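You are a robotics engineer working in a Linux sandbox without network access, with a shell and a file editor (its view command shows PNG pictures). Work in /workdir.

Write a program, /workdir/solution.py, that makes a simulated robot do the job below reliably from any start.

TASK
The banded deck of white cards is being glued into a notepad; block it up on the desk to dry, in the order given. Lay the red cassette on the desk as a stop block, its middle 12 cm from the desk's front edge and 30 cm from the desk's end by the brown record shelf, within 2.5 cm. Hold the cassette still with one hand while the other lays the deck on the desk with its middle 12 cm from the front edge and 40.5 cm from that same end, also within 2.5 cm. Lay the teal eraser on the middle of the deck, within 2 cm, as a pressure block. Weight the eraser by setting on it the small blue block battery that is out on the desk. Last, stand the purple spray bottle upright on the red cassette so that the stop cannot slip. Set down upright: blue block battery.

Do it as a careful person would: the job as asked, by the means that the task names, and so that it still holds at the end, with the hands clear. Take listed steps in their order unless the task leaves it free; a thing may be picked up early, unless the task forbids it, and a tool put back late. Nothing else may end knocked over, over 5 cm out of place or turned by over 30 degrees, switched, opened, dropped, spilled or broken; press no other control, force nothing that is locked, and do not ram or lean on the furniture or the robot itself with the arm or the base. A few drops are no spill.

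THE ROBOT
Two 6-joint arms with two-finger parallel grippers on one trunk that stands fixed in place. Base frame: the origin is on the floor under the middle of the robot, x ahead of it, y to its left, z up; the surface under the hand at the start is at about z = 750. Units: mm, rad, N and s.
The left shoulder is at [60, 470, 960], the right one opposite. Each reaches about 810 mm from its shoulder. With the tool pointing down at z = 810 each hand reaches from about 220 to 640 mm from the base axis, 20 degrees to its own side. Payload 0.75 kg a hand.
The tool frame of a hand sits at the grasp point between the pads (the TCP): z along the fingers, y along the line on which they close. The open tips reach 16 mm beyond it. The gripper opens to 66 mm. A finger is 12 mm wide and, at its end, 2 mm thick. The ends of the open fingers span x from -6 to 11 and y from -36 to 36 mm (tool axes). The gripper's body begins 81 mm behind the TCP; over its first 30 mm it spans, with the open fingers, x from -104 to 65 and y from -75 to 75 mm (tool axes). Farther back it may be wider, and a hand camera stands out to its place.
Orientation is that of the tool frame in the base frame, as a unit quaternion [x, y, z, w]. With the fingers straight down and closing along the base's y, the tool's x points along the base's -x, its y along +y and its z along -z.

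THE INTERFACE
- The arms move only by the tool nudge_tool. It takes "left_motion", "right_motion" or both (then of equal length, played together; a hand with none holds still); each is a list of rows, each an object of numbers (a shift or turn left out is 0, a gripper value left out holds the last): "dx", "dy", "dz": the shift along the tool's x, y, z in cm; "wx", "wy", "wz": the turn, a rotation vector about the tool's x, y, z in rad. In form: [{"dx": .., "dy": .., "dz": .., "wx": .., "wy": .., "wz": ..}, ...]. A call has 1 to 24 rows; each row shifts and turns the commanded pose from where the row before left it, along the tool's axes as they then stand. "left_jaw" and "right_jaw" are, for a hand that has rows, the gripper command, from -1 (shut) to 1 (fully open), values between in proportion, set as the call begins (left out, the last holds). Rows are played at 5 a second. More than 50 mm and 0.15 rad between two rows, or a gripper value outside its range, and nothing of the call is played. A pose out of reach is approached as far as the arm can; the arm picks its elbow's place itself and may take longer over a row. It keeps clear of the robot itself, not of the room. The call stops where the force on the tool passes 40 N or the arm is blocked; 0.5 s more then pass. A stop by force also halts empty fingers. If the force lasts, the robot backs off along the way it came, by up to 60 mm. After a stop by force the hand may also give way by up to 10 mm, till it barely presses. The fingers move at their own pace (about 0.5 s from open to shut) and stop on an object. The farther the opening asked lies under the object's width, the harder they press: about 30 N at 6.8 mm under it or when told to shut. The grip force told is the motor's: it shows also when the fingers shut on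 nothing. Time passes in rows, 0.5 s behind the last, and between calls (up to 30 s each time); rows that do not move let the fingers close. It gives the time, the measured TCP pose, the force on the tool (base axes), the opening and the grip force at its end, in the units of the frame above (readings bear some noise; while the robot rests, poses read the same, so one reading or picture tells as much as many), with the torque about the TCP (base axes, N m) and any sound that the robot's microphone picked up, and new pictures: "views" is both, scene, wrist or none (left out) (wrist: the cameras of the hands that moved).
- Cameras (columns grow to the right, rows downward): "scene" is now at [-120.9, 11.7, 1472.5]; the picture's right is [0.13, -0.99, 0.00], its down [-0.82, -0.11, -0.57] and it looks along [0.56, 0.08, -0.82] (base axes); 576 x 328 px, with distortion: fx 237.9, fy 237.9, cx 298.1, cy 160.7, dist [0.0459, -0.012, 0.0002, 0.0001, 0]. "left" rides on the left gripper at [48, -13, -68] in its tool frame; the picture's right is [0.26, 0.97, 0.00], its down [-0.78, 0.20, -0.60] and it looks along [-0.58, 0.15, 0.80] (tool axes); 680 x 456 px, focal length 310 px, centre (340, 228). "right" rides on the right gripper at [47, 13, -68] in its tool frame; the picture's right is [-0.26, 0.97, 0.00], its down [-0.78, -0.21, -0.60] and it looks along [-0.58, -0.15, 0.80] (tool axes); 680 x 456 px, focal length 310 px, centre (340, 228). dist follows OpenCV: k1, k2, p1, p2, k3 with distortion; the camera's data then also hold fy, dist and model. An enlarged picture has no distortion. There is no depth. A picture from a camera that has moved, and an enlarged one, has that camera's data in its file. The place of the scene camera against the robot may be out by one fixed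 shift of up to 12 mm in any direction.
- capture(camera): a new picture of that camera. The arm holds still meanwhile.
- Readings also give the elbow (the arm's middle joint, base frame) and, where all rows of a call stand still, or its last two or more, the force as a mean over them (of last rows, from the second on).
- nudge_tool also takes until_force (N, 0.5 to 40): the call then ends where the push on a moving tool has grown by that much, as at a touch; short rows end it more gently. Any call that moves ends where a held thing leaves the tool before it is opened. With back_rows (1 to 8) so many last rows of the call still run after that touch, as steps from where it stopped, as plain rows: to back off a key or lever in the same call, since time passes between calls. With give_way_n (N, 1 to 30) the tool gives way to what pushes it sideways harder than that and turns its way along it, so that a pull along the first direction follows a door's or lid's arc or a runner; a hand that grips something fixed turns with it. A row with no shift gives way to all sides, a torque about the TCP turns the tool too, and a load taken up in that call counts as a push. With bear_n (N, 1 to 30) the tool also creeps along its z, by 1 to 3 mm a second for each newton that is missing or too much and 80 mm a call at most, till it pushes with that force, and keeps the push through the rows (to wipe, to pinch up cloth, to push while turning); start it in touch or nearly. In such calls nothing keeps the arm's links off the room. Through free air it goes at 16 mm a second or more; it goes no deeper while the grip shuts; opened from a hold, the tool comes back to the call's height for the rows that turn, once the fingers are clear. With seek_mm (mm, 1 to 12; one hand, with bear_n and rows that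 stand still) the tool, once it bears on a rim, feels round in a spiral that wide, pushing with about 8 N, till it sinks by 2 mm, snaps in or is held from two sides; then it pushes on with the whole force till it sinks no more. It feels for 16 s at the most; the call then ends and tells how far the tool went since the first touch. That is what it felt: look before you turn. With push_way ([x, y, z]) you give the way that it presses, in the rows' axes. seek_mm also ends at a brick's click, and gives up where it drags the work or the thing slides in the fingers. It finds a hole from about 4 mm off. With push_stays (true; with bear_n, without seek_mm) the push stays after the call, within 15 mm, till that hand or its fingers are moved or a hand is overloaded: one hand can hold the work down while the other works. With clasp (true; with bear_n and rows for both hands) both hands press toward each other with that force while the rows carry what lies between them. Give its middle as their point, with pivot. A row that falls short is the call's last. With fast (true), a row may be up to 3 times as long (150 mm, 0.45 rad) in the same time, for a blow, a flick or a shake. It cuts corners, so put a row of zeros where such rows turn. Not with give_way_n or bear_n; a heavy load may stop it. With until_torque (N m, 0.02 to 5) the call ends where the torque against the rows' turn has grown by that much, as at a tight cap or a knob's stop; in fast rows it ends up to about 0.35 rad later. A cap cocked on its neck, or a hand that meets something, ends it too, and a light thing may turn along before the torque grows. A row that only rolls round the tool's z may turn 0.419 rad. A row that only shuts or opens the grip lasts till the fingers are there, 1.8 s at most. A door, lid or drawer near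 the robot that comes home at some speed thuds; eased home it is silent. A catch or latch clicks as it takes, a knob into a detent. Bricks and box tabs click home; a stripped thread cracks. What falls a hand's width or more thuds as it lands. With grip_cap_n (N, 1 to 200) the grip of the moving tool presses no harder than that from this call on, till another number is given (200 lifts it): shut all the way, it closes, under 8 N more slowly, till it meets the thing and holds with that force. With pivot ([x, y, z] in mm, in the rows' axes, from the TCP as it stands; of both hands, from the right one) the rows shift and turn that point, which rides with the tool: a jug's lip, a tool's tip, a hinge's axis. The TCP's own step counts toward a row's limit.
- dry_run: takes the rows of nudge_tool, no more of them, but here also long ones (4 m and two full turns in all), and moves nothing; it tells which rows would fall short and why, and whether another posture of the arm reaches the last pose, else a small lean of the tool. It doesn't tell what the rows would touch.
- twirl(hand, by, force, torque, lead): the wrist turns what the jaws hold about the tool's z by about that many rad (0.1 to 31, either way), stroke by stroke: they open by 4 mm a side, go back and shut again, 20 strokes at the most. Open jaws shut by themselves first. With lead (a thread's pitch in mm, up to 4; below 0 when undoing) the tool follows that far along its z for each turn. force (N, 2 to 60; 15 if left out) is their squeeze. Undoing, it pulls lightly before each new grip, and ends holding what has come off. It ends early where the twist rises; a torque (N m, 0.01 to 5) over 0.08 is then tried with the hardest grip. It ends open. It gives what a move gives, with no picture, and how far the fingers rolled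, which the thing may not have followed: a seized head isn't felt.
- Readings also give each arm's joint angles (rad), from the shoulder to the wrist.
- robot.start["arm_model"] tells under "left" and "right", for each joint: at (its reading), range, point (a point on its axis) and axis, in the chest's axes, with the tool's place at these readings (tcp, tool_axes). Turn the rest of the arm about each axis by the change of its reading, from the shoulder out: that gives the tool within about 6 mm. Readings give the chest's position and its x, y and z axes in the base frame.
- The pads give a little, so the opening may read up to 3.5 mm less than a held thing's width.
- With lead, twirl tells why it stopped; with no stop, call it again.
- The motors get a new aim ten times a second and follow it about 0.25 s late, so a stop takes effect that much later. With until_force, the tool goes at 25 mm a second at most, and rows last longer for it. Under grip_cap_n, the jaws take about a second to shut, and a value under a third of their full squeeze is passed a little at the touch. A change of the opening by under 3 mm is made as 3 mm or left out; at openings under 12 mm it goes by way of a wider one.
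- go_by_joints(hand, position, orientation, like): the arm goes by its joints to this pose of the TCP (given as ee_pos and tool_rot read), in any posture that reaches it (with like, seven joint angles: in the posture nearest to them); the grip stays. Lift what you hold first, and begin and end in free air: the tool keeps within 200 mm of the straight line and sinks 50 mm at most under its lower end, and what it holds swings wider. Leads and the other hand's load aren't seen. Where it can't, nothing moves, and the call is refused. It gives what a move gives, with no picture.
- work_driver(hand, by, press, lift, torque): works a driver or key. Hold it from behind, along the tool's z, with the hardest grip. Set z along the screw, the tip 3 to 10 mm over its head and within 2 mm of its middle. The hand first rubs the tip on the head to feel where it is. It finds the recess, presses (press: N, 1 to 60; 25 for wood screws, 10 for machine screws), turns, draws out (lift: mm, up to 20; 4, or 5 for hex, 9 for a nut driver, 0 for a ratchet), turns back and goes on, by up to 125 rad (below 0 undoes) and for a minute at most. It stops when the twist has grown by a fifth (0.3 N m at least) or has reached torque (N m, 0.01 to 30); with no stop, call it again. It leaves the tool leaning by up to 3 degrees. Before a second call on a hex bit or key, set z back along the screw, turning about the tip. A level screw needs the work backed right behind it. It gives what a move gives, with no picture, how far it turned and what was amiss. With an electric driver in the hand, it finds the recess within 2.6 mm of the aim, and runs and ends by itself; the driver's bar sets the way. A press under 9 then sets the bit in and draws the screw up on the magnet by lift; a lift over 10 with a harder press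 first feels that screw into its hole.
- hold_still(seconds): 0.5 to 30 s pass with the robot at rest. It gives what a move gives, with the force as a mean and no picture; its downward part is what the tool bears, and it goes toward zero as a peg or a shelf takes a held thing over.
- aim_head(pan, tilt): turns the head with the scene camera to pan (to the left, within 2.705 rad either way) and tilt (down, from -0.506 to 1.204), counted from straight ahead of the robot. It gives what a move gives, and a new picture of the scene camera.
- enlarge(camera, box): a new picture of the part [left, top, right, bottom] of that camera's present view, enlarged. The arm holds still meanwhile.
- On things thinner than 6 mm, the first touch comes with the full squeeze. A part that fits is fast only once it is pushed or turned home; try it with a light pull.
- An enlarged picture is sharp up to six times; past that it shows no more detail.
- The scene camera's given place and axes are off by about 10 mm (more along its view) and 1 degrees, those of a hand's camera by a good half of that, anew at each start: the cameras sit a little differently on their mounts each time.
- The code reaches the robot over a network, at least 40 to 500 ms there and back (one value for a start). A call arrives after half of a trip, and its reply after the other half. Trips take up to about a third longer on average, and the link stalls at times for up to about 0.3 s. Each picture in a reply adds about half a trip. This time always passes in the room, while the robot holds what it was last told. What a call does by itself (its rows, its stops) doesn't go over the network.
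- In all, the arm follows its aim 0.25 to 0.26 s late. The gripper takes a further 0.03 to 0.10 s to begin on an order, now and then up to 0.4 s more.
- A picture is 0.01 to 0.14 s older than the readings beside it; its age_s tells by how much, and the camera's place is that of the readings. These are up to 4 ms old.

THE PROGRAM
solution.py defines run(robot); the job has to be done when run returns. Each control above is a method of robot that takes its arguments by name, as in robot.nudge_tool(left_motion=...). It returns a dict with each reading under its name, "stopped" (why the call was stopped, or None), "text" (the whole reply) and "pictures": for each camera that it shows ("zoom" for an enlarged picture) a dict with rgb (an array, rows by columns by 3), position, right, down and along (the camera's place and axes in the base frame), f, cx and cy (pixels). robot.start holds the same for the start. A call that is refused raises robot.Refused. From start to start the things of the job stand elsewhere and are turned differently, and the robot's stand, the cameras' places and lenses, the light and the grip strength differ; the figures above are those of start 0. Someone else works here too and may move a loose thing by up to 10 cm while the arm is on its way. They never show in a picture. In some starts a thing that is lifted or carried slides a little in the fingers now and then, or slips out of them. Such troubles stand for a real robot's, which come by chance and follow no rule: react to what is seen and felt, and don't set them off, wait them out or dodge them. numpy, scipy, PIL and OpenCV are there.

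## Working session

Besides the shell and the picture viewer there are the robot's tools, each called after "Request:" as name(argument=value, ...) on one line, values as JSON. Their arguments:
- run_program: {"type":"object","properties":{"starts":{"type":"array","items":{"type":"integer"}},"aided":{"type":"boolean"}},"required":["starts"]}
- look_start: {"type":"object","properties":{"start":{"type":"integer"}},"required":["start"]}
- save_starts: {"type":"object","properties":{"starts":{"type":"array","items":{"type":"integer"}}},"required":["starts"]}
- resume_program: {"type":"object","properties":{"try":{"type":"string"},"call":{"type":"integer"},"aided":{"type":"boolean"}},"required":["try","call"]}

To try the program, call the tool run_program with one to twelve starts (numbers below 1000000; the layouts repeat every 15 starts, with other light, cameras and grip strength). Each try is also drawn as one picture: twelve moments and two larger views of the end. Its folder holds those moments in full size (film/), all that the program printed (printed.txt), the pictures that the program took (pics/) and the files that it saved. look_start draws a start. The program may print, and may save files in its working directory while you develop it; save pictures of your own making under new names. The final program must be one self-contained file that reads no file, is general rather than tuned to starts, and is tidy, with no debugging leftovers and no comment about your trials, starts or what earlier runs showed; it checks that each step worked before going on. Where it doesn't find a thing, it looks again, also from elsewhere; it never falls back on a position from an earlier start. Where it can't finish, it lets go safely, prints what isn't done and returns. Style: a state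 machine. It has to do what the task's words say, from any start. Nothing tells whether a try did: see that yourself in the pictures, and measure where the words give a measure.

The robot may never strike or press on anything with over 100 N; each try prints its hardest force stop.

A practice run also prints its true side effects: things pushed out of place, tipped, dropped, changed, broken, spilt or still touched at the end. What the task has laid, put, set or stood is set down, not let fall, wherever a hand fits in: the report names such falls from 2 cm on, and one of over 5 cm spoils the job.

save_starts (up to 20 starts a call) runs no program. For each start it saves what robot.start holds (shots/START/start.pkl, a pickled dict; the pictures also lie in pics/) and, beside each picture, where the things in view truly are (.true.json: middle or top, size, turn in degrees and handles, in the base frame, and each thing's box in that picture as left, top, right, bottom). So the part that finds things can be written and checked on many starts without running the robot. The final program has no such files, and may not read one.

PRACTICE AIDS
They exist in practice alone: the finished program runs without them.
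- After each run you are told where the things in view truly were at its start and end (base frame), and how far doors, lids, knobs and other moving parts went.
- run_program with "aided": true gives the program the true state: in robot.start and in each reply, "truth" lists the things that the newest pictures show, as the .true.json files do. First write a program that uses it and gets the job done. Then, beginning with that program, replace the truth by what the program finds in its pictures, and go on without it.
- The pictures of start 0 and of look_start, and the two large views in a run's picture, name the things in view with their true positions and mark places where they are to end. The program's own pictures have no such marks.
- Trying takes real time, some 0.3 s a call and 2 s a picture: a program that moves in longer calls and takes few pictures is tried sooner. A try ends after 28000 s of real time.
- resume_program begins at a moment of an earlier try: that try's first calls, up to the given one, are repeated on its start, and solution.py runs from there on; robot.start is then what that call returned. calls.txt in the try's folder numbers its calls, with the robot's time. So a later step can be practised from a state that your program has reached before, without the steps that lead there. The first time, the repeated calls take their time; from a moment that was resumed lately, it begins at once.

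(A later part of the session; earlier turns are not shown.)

```bash
cd /workdir && ls -la . src dev && wc -l src/*.py && cat src/00_head.py src/10_geometry.py src/20_view.py
```

```text
.:
total 120
drwxr-xr-x  9 agent agent  4096 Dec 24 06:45 .
drwxr-xr-x 22 root  root   4096 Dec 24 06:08 ..
drwxr-xr-x  2 agent agent  4096 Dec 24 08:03 dev
drwxr-xr-x  2 agent agent  4096 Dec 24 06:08 pics
drwxr-xr-x 17 agent agent  4096 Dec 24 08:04 runs
drwxr-xr-x 22 agent agent  4096 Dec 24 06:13 shots
-rw-r--r--  1 agent agent 79263 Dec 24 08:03 solution.py
drwxr-xr-x  2 agent agent  4096 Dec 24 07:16 src
drwxr-xr-x  3 agent agent  4096 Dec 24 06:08 start0
drwxr-xr-x  2 agent agent  4096 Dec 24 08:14 view

dev:
total 161680
drwxr-xr-x 2 agent agent     4096 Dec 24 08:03 .
drwxr-xr-x 9 agent agent     4096 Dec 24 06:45 ..
-rw-r--r-- 1 agent agent    72852 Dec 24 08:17 _all.py
-rw-r--r-- 1 agent agent     5212 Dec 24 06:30 ba.py
-rw-r--r-- 1 agent agent 41228184 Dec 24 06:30 ba1.pkl
-rw-r--r-- 1 agent agent 41437110 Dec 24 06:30 ba13.pkl
-rw-r--r-- 1 agent agent 41542100 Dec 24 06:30 ba3.pkl
-rw-r--r-- 1 agent agent 41163968 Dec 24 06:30 ba4.pkl
-rw-r--r-- 1 agent agent     1855 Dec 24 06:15 base.py
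-rwxr-xr-x 1 agent agent      304 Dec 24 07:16 build.sh
-rw-r--r-- 1 agent agent     2125 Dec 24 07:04 dims.py
-rw-r--r-- 1 agent agent    13538 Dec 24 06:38 fing.pkl
-rw-r--r-- 1 agent agent     3310 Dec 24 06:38 fing.py
-rw-r--r-- 1 agent agent     1427 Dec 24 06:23 kin.py
-rw-r--r-- 1 agent agent     3467 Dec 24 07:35 load.py
-rw-r--r-- 1 agent agent     6199 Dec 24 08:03 rec.py
-rw-r--r-- 1 agent agent      506 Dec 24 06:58 ref1.pkl
-rw-r--r-- 1 agent agent      506 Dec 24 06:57 ref13.pkl
-rw-r--r-- 1 agent agent      506 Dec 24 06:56 ref3.pkl
-rw-r--r-- 1 agent agent      506 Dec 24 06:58 ref4.pkl
-rw-r--r-- 1 agent agent     1831 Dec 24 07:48 servo.py
-rw-r--r-- 1 agent agent      417 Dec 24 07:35 show.py
-rw-r--r-- 1 agent agent      682 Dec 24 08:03 sum.py
-rw-r--r-- 1 agent agent      939 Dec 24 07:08 tfind.py
-rw-r--r-- 1 agent agent     2697 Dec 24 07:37 tplan.py
-rw-r--r-- 1 agent agent     1301 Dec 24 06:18 util.py

src:
total 92
drwxr-xr-x 2 agent agent  4096 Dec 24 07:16 .
drwxr-xr-x 9 agent agent  4096 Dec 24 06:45 ..
-rw-r--r-- 1 agent agent   584 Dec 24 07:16 00_head.py
-rw-r--r-- 1 agent agent  7545 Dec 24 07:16 10_geometry.py
-rw-r--r-- 1 agent agent 10964 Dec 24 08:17 20_view.py
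-rw-r--r-- 1 agent agent 13343 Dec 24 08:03 30_things.py
-rw-r--r-- 1 agent agent  9699 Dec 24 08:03 40_arm.py
-rw-r--r-- 1 agent agent  7790 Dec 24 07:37 50_desk.py
-rw-r--r-- 1 agent agent 22927 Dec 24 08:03 60_job.py
   22 src/00_head.py
  200 src/10_geometry.py
  225 src/20_view.py
  229 src/30_things.py
  191 src/40_arm.py
  144 src/50_desk.py
  500 src/60_job.py
 1511 total
"""Blocks up a glued deck of cards on the desk: stop block, deck, pressure block and weights.

Units are mm, rad and N. Poses are 4 x 4 matrices in the robot's base frame.
"""
import copy
import itertools
import math
from dataclasses import dataclass
from enum import Enum, auto

import cv2
import numpy as np
from scipy.ndimage import maximum_filter
from scipy.optimize import least_squares
from scipy.spatial import ConvexHull
from scipy.spatial.transform import Rotation


class Setback(Exception):
    """A step did not work out; the job looks at the desk again and retries."""


# ---------------------------------------------------------------- geometry

X, Y, Z = 0, 1, 2


def turn(axis, angle):
    """Pose (or stack of poses) that turns about a coordinate axis."""
    angle = np.asarray(angle, float)
    pose = np.tile(np.eye(4), angle.shape + (1, 1))
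    a, b = (axis + 1) % 3, (axis + 2) % 3
    pose[..., a, a] = pose[..., b, b] = np.cos(angle)
    pose[..., b, a] = np.sin(angle)
    pose[..., a, b] = -np.sin(angle)
    return pose


def shift(x=0.0, y=0.0, z=0.0):
    """Pose (or stack of poses) that only shifts."""
    offset = np.stack(np.broadcast_arrays(x, y, z), -1)
    pose = np.tile(np.eye(4), offset.shape[:-1] + (1, 1))
    pose[..., :3, 3] = offset
    return pose


def twist(step):
    """Pose from a shift and a rotation vector, six numbers in all."""
    pose = shift(*step[:3])
    pose[:3, :3] = Rotation.from_rotvec(step[3:]).as_matrix()
    return pose


def between(start, end):
    """The six numbers that lead from one pose to another, along the first one's axes."""
    step = np.linalg.solve(start, end)
    return np.r_[step[:3, 3], Rotation.from_matrix(step[:3, :3]).as_rotvec()]


def sweep(start, end, spin=0.0, count=20):
    """Poses along the straight line between two poses; spin is a part of the turn, taken about the vertical."""
    share = np.linspace(0, 1, count)
    rest = between(start, turn(Z, -spin) @ end)[3:]
    poses = turn(Z, spin * share) @ start
    poses[:, :3, :3] = poses[:, :3, :3] @ Rotation.from_rotvec(share[:, None] * rest).as_matrix()
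    poses[:, :3, 3] = np.linspace(start[:3, 3], end[:3, 3], count)
    return poses


def apply(pose, points):
    """Points carried by a pose (or by each of a stack of poses)."""
    return np.asarray(points, float) @ np.swapaxes(pose[..., :3, :3], -1, -2) + pose[..., None, :3, 3]


def yaw_of(pose):
    return math.atan2(pose[1, 0], pose[0, 0])


def upright(pose):
    """The level pose with the same origin and heading."""
    return shift(*pose[:3, 3]) @ turn(Z, yaw_of(pose))


def wrap(angle, period=2 * math.pi):
    return (angle + period / 2) % period - period / 2


def unit(vectors):
    return vectors / np.maximum(np.linalg.norm(vectors, axis=-1, keepdims=True), 1e-9)


def block(xs, ys, zs):
    """Corner points of a block."""
    return np.array(list(itertools.product(xs, ys, zs)), float)


@dataclass
class Solid:
    """A block with rounded edges, to keep clear of."""
    pose: np.ndarray
    half: np.ndarray
    radius: float = 0.0

    @classmethod
    def spanning(cls, xs, ys, zs, frame=np.eye(4)):
        bounds = np.array([xs, ys, zs], float)
        return cls(frame @ shift(*bounds.mean(1)), np.ptp(bounds, axis=1) / 2)

    def corners(self):
        return apply(self.pose, block(*zip(-self.half - 0.8 * self.radius, self.half + 0.8 * self.radius)))

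    def distance(self, points):
        outside = np.abs((points - self.pose[:3, 3]) @ self.pose[:3, :3]) - self.half
        beyond = np.maximum(outside, 0)
        return np.sqrt(np.einsum("...i,...i", beyond, beyond)) + np.minimum(outside.max(-1), 0) - self.radius


def clearance(centres, radii, solids, enough=80.0):
    """Least distance from a set of balls (or from each of a stack of sets) to the solids."""
    least = np.full(centres.shape[:-2], enough)
    low, high = centres.reshape(-1, 3).min(0), centres.reshape(-1, 3).max(0)
    for solid in solids:
        corners, reach = solid.corners(), enough + np.max(radii)
        if (corners.max(0) + reach > low).all() and (corners.min(0) - reach < high).all():
            least = np.minimum(least, (solid.distance(centres) - radii).min(-1))
    return least


# ---------------------------------------------------------------- arm kinematics

DESK_HEIGHT = 750.0
HANDS = ("left", "right")
UPPER_ARM = (60.0, 0.0, 300.0)
FOREARM = 300.0
WRIST_TO_TOOL = 199.7
OPENING = 66.0
TIP = np.array([3.3, 0.0, 15.5])  # middle of the line on which the fingertips meet, tool frame


class Linkage:
    """One arm's links, and how its true joint angles and camera differ from the readings."""

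    # joint offsets, sag of shoulder and elbow, camera shift, camera turn
    ERROR_SPREAD = np.r_[np.radians([2, 1.5, 2, 5, 3, 3, 0.6, 0.6]), 8, 8, 12, np.radians([0.7] * 3)]

    def __init__(self, hand, start):
        self.side = 1 if hand == "left" else -1
        self.shoulder = np.add(start["arm_model"][hand]["point"][1], start["chest position"])
        tool = self.frames(joints_in(start, hand))[2]
        self.drawn_mount = np.linalg.solve(tool, camera_pose_in(start["pictures"][hand]))
        self.error = np.zeros(len(self.ERROR_SPREAD))

    def frames(self, q):
        """Poses of elbow, wrist and tool at these joint angles."""
        q = np.moveaxis(np.asarray(q, float), -1, 0)
        elbow = shift(*self.shoulder) @ turn(Z, -self.side * q[0]) @ turn(Y, q[1]) @ shift(*UPPER_ARM)
        wrist = elbow @ turn(Y, q[2]) @ shift(z=FOREARM)
        tool = wrist @ turn(Z, -self.side * q[3]) @ turn(Y, q[4]) @ turn(Z, -self.side * q[5])
        return elbow, wrist, tool @ shift(z=WRIST_TO_TOOL)

    def solve(self, tool):
        """Joint angles for a tool pose, elbow up; NaN where it is out of reach."""
        wrist = tool[..., :3, 3] - WRIST_TO_TOOL * tool[..., :3, Z] - self.shoulder
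        x, y, z = np.moveaxis(wrist, -1, 0)
        upper, crank = np.linalg.norm(UPPER_ARM), math.atan2(UPPER_ARM[0], UPPER_ARM[2])
        with np.errstate(invalid="ignore"):
            bend = np.arccos((x * x + y * y + z * z - upper ** 2 - FOREARM ** 2) / (2 * upper * FOREARM))
            azimuth = np.arctan2(y, x)
            lift = np.arctan2(np.hypot(x, y), z) - crank
            lift -= np.arctan2(FOREARM * np.sin(bend), upper + FOREARM * np.cos(bend))
            rest = turn(Y, -lift - bend - crank) @ turn(Z, -azimuth) @ tool
            return np.stack([-self.side * azimuth, lift, bend + crank,
                             -self.side * np.arctan2(rest[..., 1, 2], rest[..., 0, 2]),
                             np.arccos(np.clip(rest[..., 2, 2], -1, 1)),
                             -self.side * np.arctan2(rest[..., 2, 1], -rest[..., 2, 0])], -1)

    def deviation(self, q):
        """True joint angles less the motors' ones."""
        forearm = np.sin(q[..., 1] + q[..., 2])
        deviation = np.zeros_like(q) + self.error[:6]
        deviation[..., 1] += self.error[6] * (np.sin(q[..., 1] + 0.2) + forearm) * 0.6
        deviation[..., 2] += self.error[7] * forearm
        return deviation

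    def true_tool(self, q):
        return self.frames(q + self.deviation(q))[2]

    def motor_angles(self, tool):
        q = self.solve(tool)
        return q - self.deviation(q - self.deviation(q))

    def mount(self):
        """The camera's pose in the tool frame."""
        return self.drawn_mount @ twist(self.error[8:])

    def camera(self, q):
        return self.true_tool(q) @ self.mount()


class Head:
    """How the scene camera's true pose differs from the one that comes with its pictures."""

    ERROR_SPREAD = np.r_[10, 10, 14, np.radians([1.2] * 3)]

    def __init__(self):
        self.error = np.zeros(len(self.ERROR_SPREAD))

    def camera(self, given):
        return given @ twist(self.error)


def joints_in(reply, hand):
    return np.delete(np.array(reply[hand + "_joint angles"], float), 2)


def camera_pose_in(picture):
    pose = shift(*picture["position"])
    axes = np.column_stack([picture[axis] for axis in ("right", "down", "along")])
    pose[:3, :3] = Rotation.from_matrix(axes).as_matrix()
    return pose


# ---------------------------------------------------------------- pictures

# Colour cues: weights on the white-balanced channels, and the least step that counts as an edge.
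CUES = {
    "light": ((1 / 3, 1 / 3, 1 / 3), 0.025),
    "desk": ((1 / 3, 1 / 3, 1 / 3), 0.15),
    "label": ((0.0, 1.0, 0.0), 0.25),
    "tan": ((0.5, 0.5, -1.0), 0.03),
    "red": ((1.0, -1.0, 0.0), 0.06),
    "teal": ((-1.0, 0.7, 0.3), 0.06),
    "blue": ((-0.7, -0.3, 1.0), 0.05),
    "metal": ((0.7, 0.3, -1.0), 0.08),
    "purple": ((0.2, -1.0, 0.8), 0.05),
    "orange": ((1.0, 0.0, -1.0), 0.1),
}

# Colours under white light: direction in RGB, how far it may stray, and the least brightness.
COLOURS = {
    "white": ((0.575, 0.577, 0.580), 0.035, 0.4),
    "tan": ((0.615, 0.590, 0.523), 0.024, 0.4),
    "red": ((0.817, 0.433, 0.382), 0.10, 0.08),
    "teal": ((0.309, 0.646, 0.698), 0.10, 0.1),
    "blue": ((0.398, 0.525, 0.752), 0.09, 0.1),
    "purple": ((0.518, 0.414, 0.749), 0.085, 0.08),
    "orange": ((0.793, 0.552, 0.257), 0.09, 0.15),
}

# Outline of a finger in the tool frame: x, y outward from its pad, z.
FINGER_END = np.array([[8.2, 0, 14.7], [-1.5, 0, 14.7], [8.2, 2.4, 14.7], [-1.5, 2.4, 14.7]])
FINGER_SLOPE = np.array([[0.206, 0.096, -1], [-0.351, 0.096, -1], [0.206, 0.426, -1], [-0.351, 0.426, -1]])
FINGER_ROOT = np.array([[24, 7, -58], [-27, 7, -58], [24, 30, -58], [-27, 30, -58]])
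PAD_INSET = 0.3


def finger_points(points, side, gap):
    """Points of the finger on one side (1 or -1) of the tool, at this opening."""
    return (points + [0, gap / 2 - PAD_INSET, 0]) * [1, side, 1]


class View:
    """A picture with the camera that took it."""

    def __init__(self, picture, mounting, reading, gap=None):
        self.rgb = picture["rgb"]
        self.focal = picture["f"]
        self.centre = np.array([picture["cx"], picture["cy"]]) - 0.5
        self.mounting, self.reading, self.gap = mounting, reading, gap
        self.update()
        pixels = self.rgb[::4, ::4].reshape(-1, 3).astype(float)
        level = pixels.sum(1)
        white = np.median(pixels[(level >= np.percentile(level, 75)) & (level <= np.percentile(level, 95))], 0)
        self.balanced = (self.rgb / white).astype(np.float32)
        self.smooth = cv2.blur(self.balanced, (3, 3))

    def update(self):
        """Takes up the present calibration."""
        self.pose = self.mounting.camera(self.reading)
        self.position = self.pose[:3, 3]
        self.hidden = np.zeros(self.rgb.shape[:2], np.uint8)
        if self.gap is not None:
            tool, knuckle = self.mounting.true_tool(self.reading), FINGER_END + 45 * FINGER_SLOPE
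            self.hidden = self.without(apply(tool, finger_points(piece, side, self.gap)) for side in (1, -1)
                                       for piece in (np.r_[FINGER_END, knuckle], np.r_[knuckle, FINGER_ROOT])).hidden

    def without(self, bodies):
        """The same view with these convex bodies masked out."""
        view = copy.copy(self)
        view.hidden = self.hidden.copy()
        for body in bodies:
            if self.depth(body).max() > 10:
                outline = cv2.convexHull(self.project(body).round().astype(np.int32))
                cv2.fillConvexPoly(view.hidden, outline, 1)
                cv2.polylines(view.hidden, [outline], True, 1, 7)
        return view

    def depth(self, points):
        return (points - self.position) @ self.pose[:3, Z]

    def project(self, points):
        local = (points - self.position) @ self.pose[:3, :3]
        return local[..., :2] / np.maximum(local[..., 2:], 5.0) * self.focal + self.centre

    def bearings(self, pixels):
        """Unit rays through pixels, in the camera's axes."""
        return unit(np.c_[(np.atleast_2d(pixels) - self.centre) / self.focal, np.ones(len(np.atleast_2d(pixels)))])

    def on_plane(self, pixels, height):
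        """Where the rays through pixels meet a level plane."""
        rays = self.bearings(pixels) @ self.pose[:3, :3].T
        return self.position + rays * ((height - self.position[Z]) / np.minimum(rays[:, Z:], -0.02))

    def shows(self, pixels):
        """Which pixels lie in the picture and are not masked out."""
        rows, columns = self.hidden.shape
        u, v = np.moveaxis(np.round(pixels).astype(int), -1, 0)
        inside = (u > 1) & (v > 1) & (u < columns - 2) & (v < rows - 2)
        return inside & (self.hidden[np.clip(v, 0, rows - 1), np.clip(u, 0, columns - 1)] == 0)


def colour_share(views, colour, places):
    """For a 2-D array of places, the share of the views that show this colour there."""
    direction, tolerance, least = COLOURS[colour]
    votes, voters = 0.1, 0.25
    for view in views:
        pixels = view.project(places)
        rgb, seen = sample(view.smooth, pixels), view.shows(pixels)
        likeness = np.clip(2 - np.linalg.norm(unit(rgb) - direction, axis=-1) / tolerance, 0, 1)
        votes, voters = votes + likeness * (rgb.mean(-1) > least) * seen, voters + seen
    return (votes / voters).astype(np.float32)


def sample(image, pixels):
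    """Interpolated values of an image at a 2-D array of pixel positions."""
    return cv2.remap(image, pixels.astype(np.float32), None, cv2.INTER_LINEAR, borderMode=cv2.BORDER_REPLICATE)


# ---------------------------------------------------------------- calibration


def fingertip_edges(views):
    """Measures the open fingers' outline in a hand's pictures.

    Returns the edges of the finger model (tool frame) and a pixel seen on each.
    """
    view, linkage = views[0], views[0].mounting
    shade = np.minimum(np.sort([v.balanced.mean(2) for v in views], 0)[-2:].mean(0), 0.8)
    edges, signs = [], []
    for side in (-1, 1):
        end, back = (finger_points(FINGER_END + length * FINGER_SLOPE, side, OPENING) for length in (0, 22))
        for a, b in ((back[2], end[2]), (end[0], end[1]), (end[1], back[1])):
            edges += [(a + t * (b - a), a + (t + 0.01) * (b - a)) for t in np.linspace(0.2, 0.8, 7)]
            signs += [-side] * 7
    edges = np.array(edges)
    offsets = block(np.arange(-16, 17), np.arange(-16, 17), np.arange(-28, 29, 2))
    local = apply(np.linalg.inv(linkage.drawn_mount), edges) - offsets[:, None, None]
    pixels = local[..., :2] / local[..., 2:] * view.focal + view.centre
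    normals = unit(pixels[:, :, 1] - pixels[:, :, 0]) @ [[0, -1], [1, 0]] * np.array(signs)[:, None]
    soft = cv2.GaussianBlur(shade, (0, 0), 2.0)
    best = (sample(soft, pixels[:, :, 0] + 3 * normals) - sample(soft, pixels[:, :, 0] - 3 * normals)).sum(1).argmax()
    expected, normals = pixels[best], normals[best]
    steps = np.arange(-6, 6.01, 0.25)
    slope = np.diff(sample(shade, expected[:, :1] + steps[:, None] * normals[:, None]), axis=1).clip(0) ** 4
    found = slope @ (steps[1:] + steps[:-1]) / 2 / (slope.sum(1) + 1e-12)
    return edges, expected[:, 0] + found[:, None] * normals


def matched_rays(views):
    """Finds the same spots in pairs of pictures. Returns the pictures' indices and the two bearings."""
    sift = cv2.SIFT_create(contrastThreshold=0.012, enable_precise_upscale=True)
    features = []
    for view in views:
        free = cv2.erode(1 - view.hidden, np.ones((11, 11)))
        spots, looks = sift.detectAndCompute(cv2.cvtColor(view.rgb, cv2.COLOR_RGB2GRAY), free)
        looks = np.ones((0, 128)) if looks is None else np.sqrt(looks / looks.sum(1, keepdims=True))
        features.append((view.bearings(np.reshape([spot.pt for spot in spots], (-1, 2))), looks))
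    indices, bearings = [], []
    for a, b in itertools.combinations(range(len(views)), 2):
        likeness = features[a][1] @ features[b][1].T
        if min(likeness.shape) < 8 or np.linalg.norm(views[a].position - views[b].position) < 25:
            continue
        best = likeness.argmax(1)
        second, first = np.sqrt(np.maximum(1 - np.partition(likeness, -2, 1)[:, -2:], 0)).T
        good = np.nonzero((likeness.argmax(0)[best] == np.arange(len(best))) & (first < 0.78 * second))[0]
        indices += [(a, b)] * len(good)
        bearings += zip(features[a][0][good], features[b][0][best[good]])
    return np.reshape(indices, (-1, 2)), np.reshape(bearings, (-1, 2, 3))


def calibrate(views):
    """Finds the errors of arms and cameras: rays to the same spot must meet, and the fingers lie where seen.

    Returns the number of matches that agree, for each mounting.
    """
    mountings = list(dict.fromkeys(view.mounting for view in views))
    spread = np.concatenate([m.ERROR_SPREAD for m in mountings])
    splits = np.cumsum([len(m.ERROR_SPREAD) for m in mountings])[:-1]
    hands = [[v for v in views if v.mounting is m] for m in mountings if isinstance(m, Linkage)]
    fingers = [(own[0], *fingertip_edges(own)) for own in hands]

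    def adopt(x):
        for mounting, error in zip(mountings, np.split(x * spread, splits)):
            mounting.error = error

    def finger_misfit():
        misfit = []
        for view, edges, pixels in fingers:
            local = apply(np.linalg.inv(view.mounting.mount()), edges)
            misfit.append((unit(np.cross(local[:, 0], local[:, 1])) * view.bearings(pixels)).sum(1) * view.focal)
        return np.concatenate(misfit)

    def meet(indices, bearings):
        """By how many pixels the rays miss each other, and where they meet."""
        poses = np.array([view.mounting.camera(view.reading) for view in views])[indices]
        a, b = np.einsum("nkij,nkj->kni", poses[..., :3, :3], bearings)
        base = poses[:, 1, :3, 3] - poses[:, 0, :3, 3]
        across, normal_a, normal_b = np.cross(a, b), np.cross(base, a), np.cross(base, b)
        miss = (base * across).sum(1) / np.sqrt((normal_a ** 2 + normal_b ** 2).sum(1) + 1e-9)
        distance = (normal_b * across).sum(1) / ((across ** 2).sum(1) + 1e-9)
        return miss * views[-1].focal, poses[:, 0, :3, 3] + a * distance[:, None]

    def soften(misfit, scale):
        return np.sign(misfit) * np.sqrt(np.log1p((misfit / scale) ** 2))

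    def solve(misfit, x):
        def residuals(x):
            adopt(x)
            return np.r_[misfit(), soften(finger_misfit(), 2.0) * 3, x]
        x = least_squares(residuals, x, max_nfev=15).x
        adopt(x)
        for view in views:
            view.update()
        return x

    x = solve(finger_misfit, np.zeros(len(spread)))
    indices, bearings = matched_rays(views)
    pairs = indices @ [len(views), 1]
    for scale in (12.0, 4.0, 1.5, 0.7):
        miss, spots = meet(indices, bearings)
        keep = (np.abs(miss) < 3 * scale) & (np.abs(spots[:, Z] - DESK_HEIGHT - 40) < 70 + 12 * scale)
        weight = np.minimum(1.0, 15 / np.bincount(pairs[keep], minlength=len(views) ** 2)[pairs[keep]]) ** 0.5
        x = solve(lambda: weight * soften(meet(indices[keep], bearings[keep])[0], scale), x)
    agreeing = indices[np.abs(meet(indices, bearings)[0]) < 1.0].ravel()
    return {m: sum(views[i].mounting is m for i in agreeing) for m in mountings}
```

```bash
cd /workdir && cat src/30_things.py
```

```text
# ---------------------------------------------------------------- the things of the job


def plate(xs, ys, z):
    return block(xs, ys, (z - 0.1, z))


def rings(*sections, count=24):
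    """Points on level ellipses, each given by its two half axes and its height."""
    angles = np.arange(count) * 2 * math.pi / count
    return np.array([(a * math.cos(t), b * math.sin(t), z) for a, b, z in sections for t in angles])


def prism(profile, half_width):
    return np.array([(x, y, z) for x, z in profile for y in (-half_width, half_width)], float)


class Outline:
    """Spots along the edges of convex parts, each with the colour cue that its part shows.

    cover: lowest and highest corner of a block that hides what lies behind it.
    """

    def __init__(self, spacing, parts, cover=None):
        self.cover, spots = cover, []
        for cue, corners in parts:
            hull = ConvexHull(corners)
            normals = hull.equations[:, :3]
            for (face, k), other in np.ndenumerate(hull.neighbors):
                a, b = corners[np.delete(hull.simplices[face], k)]
                length = np.linalg.norm(b - a)
                if other > face and length > 1 and normals[face] @ normals[other] < 0.9999:
                    count = math.ceil(length / spacing)
                    spots += [(a + (b - a) * (i + 0.5) / count, (b - a) / length, normals[face], normals[other],
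                               length / count, *CUES[cue]) for i in range(count)]
        self.points, self.tangents, *self.faces, self.lengths, self.cues, self.steps = map(np.array, zip(*spots))

    def contour(self, poses, view):
        """The spots on a part's contour, for a stack of poses.

        Returns for each the index of its pose and of its spot, its place and the way outward.
        """
        eye = apply(np.linalg.inv(poses), [view.position])[:, 0]
        first, second = (eye @ face.T > (self.points * face).sum(1) for face in self.faces)
        pose, spot = np.nonzero(first != second)
        sight = eye[pose] - self.points[spot]
        if self.cover is not None:
            crossings = np.sort((np.array(self.cover)[:, None] - self.points[spot]) / (sight + 1e-9), 0)
            free = np.maximum(crossings[0].max(1), 0) > crossings[1].min(1)
            pose, spot, sight = pose[free], spot[free], sight[free]
        outward = unit(np.cross(self.tangents[spot], sight))
        outward *= np.sign((outward * (self.faces[0] + self.faces[1])[spot]).sum(1, keepdims=True))
        places = np.einsum("nij,nj->ni", poses[pose, :3, :3], self.points[spot]) + poses[pose, :3, 3]
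        return pose, spot, places, np.einsum("nij,nj->ni", poses[pose, :3, :3], outward)

    def profiles(self, view, spot, places, outward, offsets):
        """Each spot's cue at offsets across the contour, in least steps, and whether the view shows it."""
        pixels = view.project(places[:, None] + offsets[..., None] * outward[:, None])
        colours = np.concatenate([sample(view.balanced, pixels[i:i + 30000]) for i in range(0, len(pixels), 30000)])
        return np.einsum("nkc,nc->nk", colours, self.cues[spot]) / self.steps[spot, None], view.shows(pixels)

    def support(self, poses, views, width):
        """For each pose: the share of its contour that the views bear out, and the share that they show."""
        borne, shown, whole = np.full((3, len(poses)), 1e-6) * [[0], [1], [2]]
        for view in views:
            pose, spot, places, outward = self.contour(poses, view)
            offsets = np.maximum(width, 1.8 * view.depth(places) / view.focal)[:, None] * [-1, 1]
            values, seen = self.profiles(view, spot, places, outward, offsets)
            lengths = self.lengths[spot] * seen.all(1)
            borne += np.bincount(pose, lengths * np.clip(values[:, 0] - values[:, 1], -0.5, 1), len(poses))
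            shown += np.bincount(pose, lengths, len(poses))
            whole += np.bincount(pose, self.lengths[spot], len(poses)) / len(views)
        return borne / (shown + 0.1 * whole), shown / whole

    def edges(self, pose, view, reach):
        """Looks across the contour for the true edges. Returns places, ways outward, offsets and their scatter."""
        _, spot, places, outward = self.contour(pose[None], view)
        pixel = np.maximum(view.depth(places), 20) / view.focal
        stride = np.maximum(reach / 14, 0.4 * pixel)
        values, seen = self.profiles(view, spot, places, outward, stride[:, None] * np.arange(-20, 21))
        drop = cv2.filter2D(values, -1, EDGE_KERNEL, borderType=cv2.BORDER_REPLICATE)
        clear = cv2.erode(seen.astype(np.uint8), np.ones((1, 7)))
        nearness = np.exp(-0.5 * (np.arange(-20, 21) / 12) ** 2)
        peaks = (drop >= np.roll(drop, 1, 1)) & (drop >= np.roll(drop, -1, 1))
        merit = np.sqrt(np.clip(drop, 0, 6)) * nearness * clear * peaks
        best, rows = 4 + merit[:, 4:-4].argmax(1), np.arange(len(spot))
        before, peak, after = (drop[rows, best + k] for k in (-1, 0, 1))
        offsets = stride * (best - 20 + 0.5 * (before - after) / np.minimum(before - 2 * peak + after, -1e-6))
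        good = (merit[rows, best] > 0) & (peak > 0.4)
        scatter = np.hypot(0.25, 0.6 * pixel) * np.sqrt(20 / self.lengths[spot] / np.clip(peak, 0.4, 1))
        return places[good], outward[good], offsets[good], scatter[good]

    def fit(self, pose, views, freedom, anchor=None, reaches=(12, 8, 5, 3, 2, 2)):
        """Moves a pose onto the edges seen. freedom: how far it may shift and turn along the anchor's axes."""
        anchor = shift(*pose[:3, 3]) if anchor is None else anchor
        within, step = np.linalg.solve(anchor, pose), np.zeros(6)
        for reach in reaches:
            found = [self.edges(pose, view, reach) for view in views]
            places, outward, offsets, scatter = (np.concatenate(column) for column in zip(*found))
            centre = (anchor @ twist(step))[:3, 3]
            slopes = np.c_[outward @ anchor[:3, :3], np.cross(places - centre, outward) @ anchor[:3, :3]]
            change = np.zeros(6)
            for _ in range(4):
                doubt = 1 + ((offsets - slopes @ change) / np.maximum(reach / 3, scatter / 2)) ** 2
                weighted = slopes.T / (scatter * doubt) ** 2
                change = np.linalg.solve(weighted @ slopes + np.diag(freedom ** -2),
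                                         weighted @ offsets - step / freedom ** 2)
            step += change
            pose = anchor @ twist(step) @ within
        return pose


EDGE_KERNEL = np.array([[0.05, 0.14, 0.26, 0.33, 0.22, 0, -0.22, -0.33, -0.26, -0.14, -0.05]])
RESTING = np.array([60, 60, 1.0, 0.002, 0.002, 1.0])
GRIPPED = np.array([0.7, 0.7, 10, 0.002, 0.002, 0.01])


@dataclass(eq=False)
class Thing:
    """A thing's looks and build, in its own frame: the origin under its middle, x along its length."""
    name: str
    size: tuple
    outline: Outline
    patches: list  # colours, and the places that have them
    grip_height: float  # where the pads take it
    bite: float  # how far the fingertips reach beyond that
    grip_widths: tuple  # what the fingers close on: across it, and along it if that fits too
    blocks: tuple = ()  # its bulk, if that is not just its size
    stances: tuple = ()  # other ways in which it may come to lie

    YAWS = turn(Z, np.arange(36) * math.pi / 18)
    CELL = 3.0

    def solids(self, pose):
        length, width, height = self.size
        whole = [((-length / 2, length / 2), (-width / 2, width / 2), (0, height))]
        return [Solid.spanning(*bounds, pose) for bounds in self.blocks or whole]

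    def bulk(self):
        """Points all through the thing, 20 mm apart at most."""
        return np.concatenate([
            apply(solid.pose, block(*(np.linspace(-h, h, math.ceil(h / 10) + 1) for h in solid.half)))
            for solid in self.solids(np.eye(4))])

    def colour_fit(self, views, x, y, level, stance):
        """How well the patches match the views, for every yaw at every cell of a grid."""
        layers, merit = {}, 1.0
        for colour, places in self.patches:
            share = 0
            for place in apply(stance, places):
                key = colour, round(place[Z])
                if key not in layers:
                    layers[key] = colour_share(views, colour, np.dstack([x, y, np.full(x.shape, level + key[1])]))
                cells = np.round(apply(self.YAWS, [place])[:, 0] / self.CELL).astype(int)
                share = share + np.array([np.roll(layers[key], (-b, -a), (0, 1)) for a, b, _ in cells]) / len(places)
            merit = merit * (0.1 + 0.9 * share)
        return merit

    def find(self, views, area, level, stance=np.eye(4)):
        """The pose at this level, within the area, that fits the views best, and how well it does (up to 1)."""
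        x, y = np.meshgrid(*(np.arange(low - 60, high + 60, self.CELL) for low, high in area))
        merit = self.colour_fit(views, x, y, level, stance)
        merit[:, :20] = merit[:, -20:] = merit[..., :20] = merit[..., -20:] = 0
        merit = maximum_filter(merit, 3, mode="wrap") * 0.5 + merit * 0.5
        peaks = np.argwhere(merit == maximum_filter(merit, (3, 7, 7), mode="wrap"))
        peaks = peaks[np.argsort(-merit[tuple(peaks.T)])[:24]]
        around = shift(*block((-4, 0, 4), (-4, 0, 4), (0,)).T)[:, None] @ turn(Z, [-0.09, 0, 0.09])
        trials = []
        for yaw, row, column in peaks:
            poses = shift(x[row, column], y[row, column], level) @ self.YAWS[yaw] @ around.reshape(-1, 4, 4) @ stance
            centre = apply(poses[0], [(0, 0, self.size[Z] / 2)])[0]
            best = sorted(views, key=lambda view: (not view.shows(view.project(centre)),
                                                   abs(view.depth(centre) / view.focal - 0.6)))[:6]
            support = self.outline.support(poses, best[:3], 3.0)[0] * merit[yaw, row, column] ** 0.5
            trials.append((support.max(), poses[support.argmax()], best))
        trials.sort(key=lambda trial: -trial[0])
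        fits = np.array([self.outline.fit(pose, best, RESTING) for _, pose, best in trials[:6]])
        flat = fits @ np.linalg.inv(stance)
        cell = np.c_[np.arctan2(flat[:, 1, 0], flat[:, 0, 0]) * 18 / math.pi,
                     (flat[:, [Y, X], 3] - (y[0, 0], x[0, 0])) / self.CELL].round().astype(int) % merit.shape
        quality = self.outline.support(fits, views, 1.5)[0] * merit[tuple(cell.T)] ** 0.25
        return fits[quality.argmax()], quality.max()


CASSETTE = Thing(
    "cassette", (100, 64, 9.5),
    Outline(6, [("red", block((-49.4, 49.4), (-31.4, 31.4), (0.3, 9))),
                ("label", plate((-44.4, 44.4), (-7.1, 27.6), 9))]),
    [("red", block((-44, -22, 0, 22, 44), (-19, -28), (9,))),
     ("red", np.r_[block((-47, 47), (-5, 10, 25), (9,)), block((-25, 0, 25), (29.5,), (9,))]),
     ("white", np.r_[block((-40, 40), (-3, 22), (9,)), block((-20, 20), (24,), (9,))])],
    grip_height=5.5, bite=3, grip_widths=(64,))
DECK = Thing(
    "deck", (100, 58, 11),
    Outline(6, [("light", plate((-49.8, 49.8), (-29, 29), 11)), ("tan", block((24.3, 35.8), (-29, 29), (2, 11)))]),
    [("tan", block((27, 33), (-25, -12, 0, 12, 25), (11,))),
     ("white", block((19, 41), (-24, -10, 10, 24), (11,))),
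     ("white", block((-45, -15), (-23, 23), (11,)))],
    grip_height=5.8, bite=3, grip_widths=(58,))
ERASER = Thing(
    "eraser", (62, 22, 12),
    Outline(4, [("teal", block((-29.7, 7.7), (-10.8, 10.8), (1.5, 11.7))),
                ("light", plate((7.7, 29.8), (-10.4, 10.4), 11.4))]),
    [("teal", block((-27, -16, -6, 5), (-8, 8), (11,))), ("white", block((12, 26), (-7, 7), (11,)))],
    grip_height=6.2, bite=3, grip_widths=(22,))
BATTERY = Thing(
    "battery", (26, 18, 48),
    Outline(4, [("blue", np.r_[block((-12.8, 12.8), (-6.5, 6.5), (0.5, 45)),
                               block((-10.8, 10.8), (-8.4, 8.4), (0.5, 45))]),
                ("metal", rings((2.9, 2.9, 45), (2.9, 2.9, 48), count=8) + [-6.4, 0, 0]),
                ("metal", rings((4.2, 4.2, 45), (4.2, 4.2, 48), count=8) + [6.4, 0, 0])]),
    [("blue", block((-10, 10), (-5, 5), (4, 22, 42)))],
    grip_height=28, bite=6, grip_widths=(17.5, 26),
    stances=(shift(0, 24, 8.5) @ turn(X, math.pi / 2), shift(-24, 0, 13) @ turn(Y, math.pi / 2)))
BOTTLE = Thing(
    "bottle", (80, 52, 222),
    Outline(7, [("purple", rings((39, 25, 0), (40, 26, 75), (37, 24.5, 88), (13.5, 13.5, 135))),
                ("orange", rings((16.5, 16.5, 159), (16.5, 16.5, 178))),
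                ("orange", block((-58.5, -45.5), (-7.8, 7.8), (204, 219))),
                ("orange", prism([(-44, 153), (-39, 153), (-46.5, 172), (-40, 172)], 7.5)),
                ("orange", prism([(-46.5, 172), (-40, 172), (-41, 196), (-34, 196)], 7.5)),
                ("light", plate((-44.5, 26), (-11, 11), 222))],
            cover=((-44, -12, 194), (36, 12, 220))),
    [("purple", rings((34, 21, 5), (34, 21, 75), (16, 12, 115), count=6)),
     ("orange", np.r_[block((-55, -49), (-4, 4), (212,)), block((-42,), (-4, 4), (168,)),
                      block((-12, 12), (0,), (168,))])],
    grip_height=204, bite=12, grip_widths=(24,),
    blocks=(((-40, 40), (-26, 26), (0, 110)), ((-26, 26), (-19, 19), (110, 180)), ((-59, 42), (-13, 13), (150, 223))))
THINGS = (CASSETTE, DECK, ERASER, BATTERY, BOTTLE)
```

```bash
cd /workdir && cat src/40_arm.py
```

```text
# ---------------------------------------------------------------- moving an arm

JOINT_RANGE = np.array([[-2.95, -1.7, 0.62, -2.9, 0.22, -2.9], [2.95, 1.12, 3.0, 2.9, 2.1, 2.9]])
FINGER_BALLS = [(4, -3, 9), (7, -20, 14), (10, -40, 22), (12, -62, 26)]  # outward from the pad, z, radius
BODY_BALLS = [(0, y, -93, 20) for y in (-60, -30, 0, 30, 60)] + [
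    (52, -13, -76, 19), (52, 13, -76, 19), (-5, 0, -120, 34), (-50, 0, -122, 22), (-82, 0, -122, 30),
    (0, 0, -165, 33), (0, 0, -200, 38)]
FOREARM_BALLS = [(0, 0, -z, 40) for z in (55, 110, 170, 235, 300)]
PARKING = {"left": (200, 420, 1100), "right": (250, -450, 1080)}


def pointing(yaw, lean, roll=0.0):
    """Orientation of a tool that points down, leaning about its closing line and then across it."""
    return turn(Z, yaw) @ turn(X, roll) @ turn(Y, math.pi - np.asarray(lean))


def softness(q):
    """How far each joint sags from its command under the arm's weight, and how far friction makes it trail."""
    strain = math.sin(q[1] + 0.2) + 0.7 * math.sin(q[1] + q[2])
    return np.array([0, -18, -3, 0, 0, 0]) * strain * 1e-3, np.array([2.5, 8 + 6.5 * abs(strain), 5.5, 2, 2, 3]) * 1e-3


def crowding(room, margin):
    """A cost that grows as the room falls below the margin."""
    return np.maximum(1 - room / margin, 0) ** 2


@dataclass
class Load:
    """A thing in a hand, and its pose in the tool frame."""
    thing: Thing
    within: np.ndarray


class Arm:
    """One arm with its gripper and camera. Its poses are true ones, after calibration."""

    def __init__(self, robot, hand):
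        self.robot, self.hand = robot, hand
        self.linkage = Linkage(hand, robot.start)
        self.load = None
        self.read(robot.start)
        self.aim = self.q + softness(self.q)[0]  # the motor angles that are commanded
        self.drift = np.zeros(6)  # what softness() does not explain

    def read(self, reply):
        self.q, self.gap = joints_in(reply, self.hand), reply[self.hand + "_finger_gap"]

    @property
    def pose(self):
        return self.linkage.true_tool(self.q)

    # -- reach and room

    def angles(self, poses):
        """Motor angles for poses, and how far they stay inside the joints' range (below 0: out of reach)."""
        q = self.linkage.motor_angles(poses)
        spare = np.minimum(q - JOINT_RANGE[0], JOINT_RANGE[1] - q).min(-1)
        return np.nan_to_num(q), np.nan_to_num(spare, nan=-1.0)

    def balls(self, q, gap=None):
        """Centres and radii of balls that fill hand and forearm; without a gap, the fingers are left out."""
        _, wrist, tool = self.linkage.frames(q + self.linkage.deviation(q))
        fingers = [] if gap is None else [(0, side * (gap / 2 + out), z, radius)
                                          for side in (1, -1) for out, z, radius in FINGER_BALLS]
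        hand, forearm = np.array(fingers + BODY_BALLS, float), np.array(FOREARM_BALLS, float)
        centres = np.concatenate([apply(tool, hand[:, :3]), apply(wrist, forearm[:, :3])], -2)
        return centres, np.r_[hand[:, 3], forearm[:, 3]]

    def solids(self):
        return [Solid(shift(*centre), np.zeros(3), radius) for centre, radius in zip(*self.balls(self.q, self.gap))]

    def route(self, start, goal, solids, load=None, margin=30.0):
        """A path of motor angles between two poses that keeps clear of the solids, or None.

        A load stays level and low; solids[0] is the desk top, which it may come close to.
        """
        ends, spare = self.angles(np.array([start, goal]))
        if spare[1] < 0:
            return None
        if load is None:
            lines = self.linkage.true_tool(np.linspace(*ends, 50))[None]
        else:
            spin = yaw_of(goal @ np.linalg.inv(start))
            lines = np.array([sweep(start, goal, s, 50) for s in (spin, spin - math.copysign(2 * math.pi, spin))])
        random, share = np.random.default_rng(1), np.linspace(0, 1, 50)
        bulges = [np.zeros((50, 3))]
        for size in np.geomspace(20, 300, 120):
            knots = [0, random.uniform(0.1, 0.45), random.uniform(0.55, 0.9), 1]
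            offsets = size * (random.normal(0, 0.5, 3) + random.normal(0, 0.2, (2, 3)))
            offsets[:, Z] = np.abs(offsets[:, Z]) * (1.5 if load is None else random.choice([0, 0, 0.1, 0.5]))
            bulges.append(np.column_stack([np.interp(share, knots, [0, *way, 0]) for way in offsets.T]))
        for tried in (bulges[:1], bulges):
            poses = (shift(*np.moveaxis(tried, -1, 0))[:, None] @ lines).reshape(-1, 50, 4, 4)
            paths, leeway = self.angles(poses)
            possible = (leeway.min(1) > min(spare[0], 0) - 0.04) & (np.abs(np.diff(paths, axis=1)).max((1, 2)) < 0.4)
            if not possible.any():
                continue
            poses, paths = poses[possible], paths[possible]
            gap = self.gap if load is None else OPENING / 2
            room = clearance(*self.balls(paths, gap), solids) / margin
            steps = np.linalg.norm(np.diff(poses[..., :3, 3], axis=1), axis=-1) + np.abs(np.diff(paths, axis=1)).max(2) * 40
            cost = steps.sum(1)
            if load is not None:
                carried = apply(poses @ load.within, load.thing.bulk())
                flat = [solid for solid in solids[1:] if solid.corners()[:, Z].max() < carried[0, 0, :, Z].min()]
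                tall = [solid for solid in solids[1:] if not any(solid is other for other in flat)]
                room = np.minimum(room, clearance(carried, 0.0, tall) / (0.8 * margin))
                cost += 8 * (carried[..., Z].min(-1).mean(1) - carried[..., Z].min())
            tightest = np.minimum(room[:, 0], room[:, -1])
            if tried is not bulges and (room.min(1) < np.minimum(tightest, 1) - 0.1).all():
                continue
            cost += 25 * (crowding(room[:, 1:], 1.0) * steps).sum(1)
            cost[room.min(1) < np.minimum(tightest - 0.1, 0.3)] = np.inf
            if cost.min() < np.inf:
                return paths[cost.argmin()]
        return None

    # -- motion

    def nudge(self, rows, **options):
        reply = self.robot.nudge_tool(**{self.hand + "_motion": rows}, **options)
        self.read(reply)
        if reply["stopped"]:
            self.aim = self.q
            raise Setback(reply["stopped"])
        return reply

    def follow(self, path, pace, rest=1):
        """Follows a path of motor angles, easing in and out; pace is the mean travel per row."""
        tools = self.linkage.frames(path)[2]
        steps = np.maximum(np.linalg.norm(np.diff(tools[:, :3, 3], axis=0), axis=1),
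                           250 * np.linalg.norm(np.diff(tools[:, :3, :3], axis=0), axis=(1, 2)) / math.sqrt(2))
        travel = np.r_[0, np.cumsum(steps + 1e-6)]
        marks = travel[-1] * (1 - np.cos(np.linspace(0, math.pi, 2 + math.ceil(travel[-1] / pace)))) / 2
        wanted = np.column_stack([np.interp(marks, travel, joint) for joint in path.T])
        sag, play = softness(self.q)
        lag = np.clip(self.aim - self.q - sag - self.drift, -play, play)
        self.drift, rows = self.aim - self.q - sag - lag, []
        for before, q in zip(np.vstack([self.q, wanted[1:-1]]), wanted[1:]):
            sag, play = softness(q)
            lag = np.clip(lag + 12 * (q - before), -play, play)
            rows += self.rows(self.aim, q + sag + self.drift + lag)
            self.aim = q + sag + self.drift + lag
        rows += [{}] * rest
        for first in range(0, len(rows), 24):
            self.nudge(rows[first:first + 24])

    def rows(self, start, end):
        """Rows that take the commanded pose from one set of motor angles to another."""
        step = between(*self.linkage.frames([start, end])[2])
        if np.linalg.norm(step[:3]) > 48 or np.linalg.norm(step[3:]) > 0.145:
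            return self.rows(start, (start + end) / 2) + self.rows((start + end) / 2, end)
        return [dict(zip(("dx", "dy", "dz", "wx", "wy", "wz"), (step * [0.1, 0.1, 0.1, 1, 1, 1]).tolist()))]

    def travel(self, goal, solids, margin=30.0):
        """Goes to a pose, round whatever is in the way."""
        path = self.route(self.pose, goal, solids, self.load, margin)
        if path is None:
            raise Setback(f"no free way for the {self.hand} hand")
        self.follow(path, 22 if self.load is None else 12)

    def glide(self, *stops, pace=8, rest=1):
        """Goes in straight lines through poses."""
        path, spare = self.angles(np.concatenate([sweep(a, b) for a, b in zip((self.pose, *stops), stops)]))
        if spare.min() < -0.15 or np.abs(np.diff(path, axis=0)).max() > 0.5:
            raise Setback(f"out of reach for the {self.hand} hand")
        self.follow(path, pace, rest)

    def settle(self, goal, tolerance=1.8):
        """Goes to a pose and corrects what the soft joints leave."""
        for _ in range(3):
            self.glide(goal, rest=2)
            if np.linalg.norm(between(self.pose, goal)[:3]) < tolerance:
                break

    def press_down(self, force, rows, stay=False):
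        """Creeps straight down till the hand bears on something with this force."""
        self.nudge([{}] * rows, bear_n=force, push_way=(-self.pose[Z, :3]).tolist(), push_stays=stay)
        sag, play = softness(self.q)
        downward = self.angles(shift(z=-1) @ self.pose)[0] - self.q
        self.aim = self.q + sag + self.drift + np.clip(20 * downward, -play, play)

    def set_gap(self, gap):
        self.nudge([{}] * 3, **{self.hand + "_jaw": float(np.clip(2 * gap / OPENING - 1, -1, 1))})

    def look(self):
        picture = self.nudge([{}] * 2, views="wrist")["pictures"][self.hand]
        return View(picture, self.linkage, self.q, self.gap)
```

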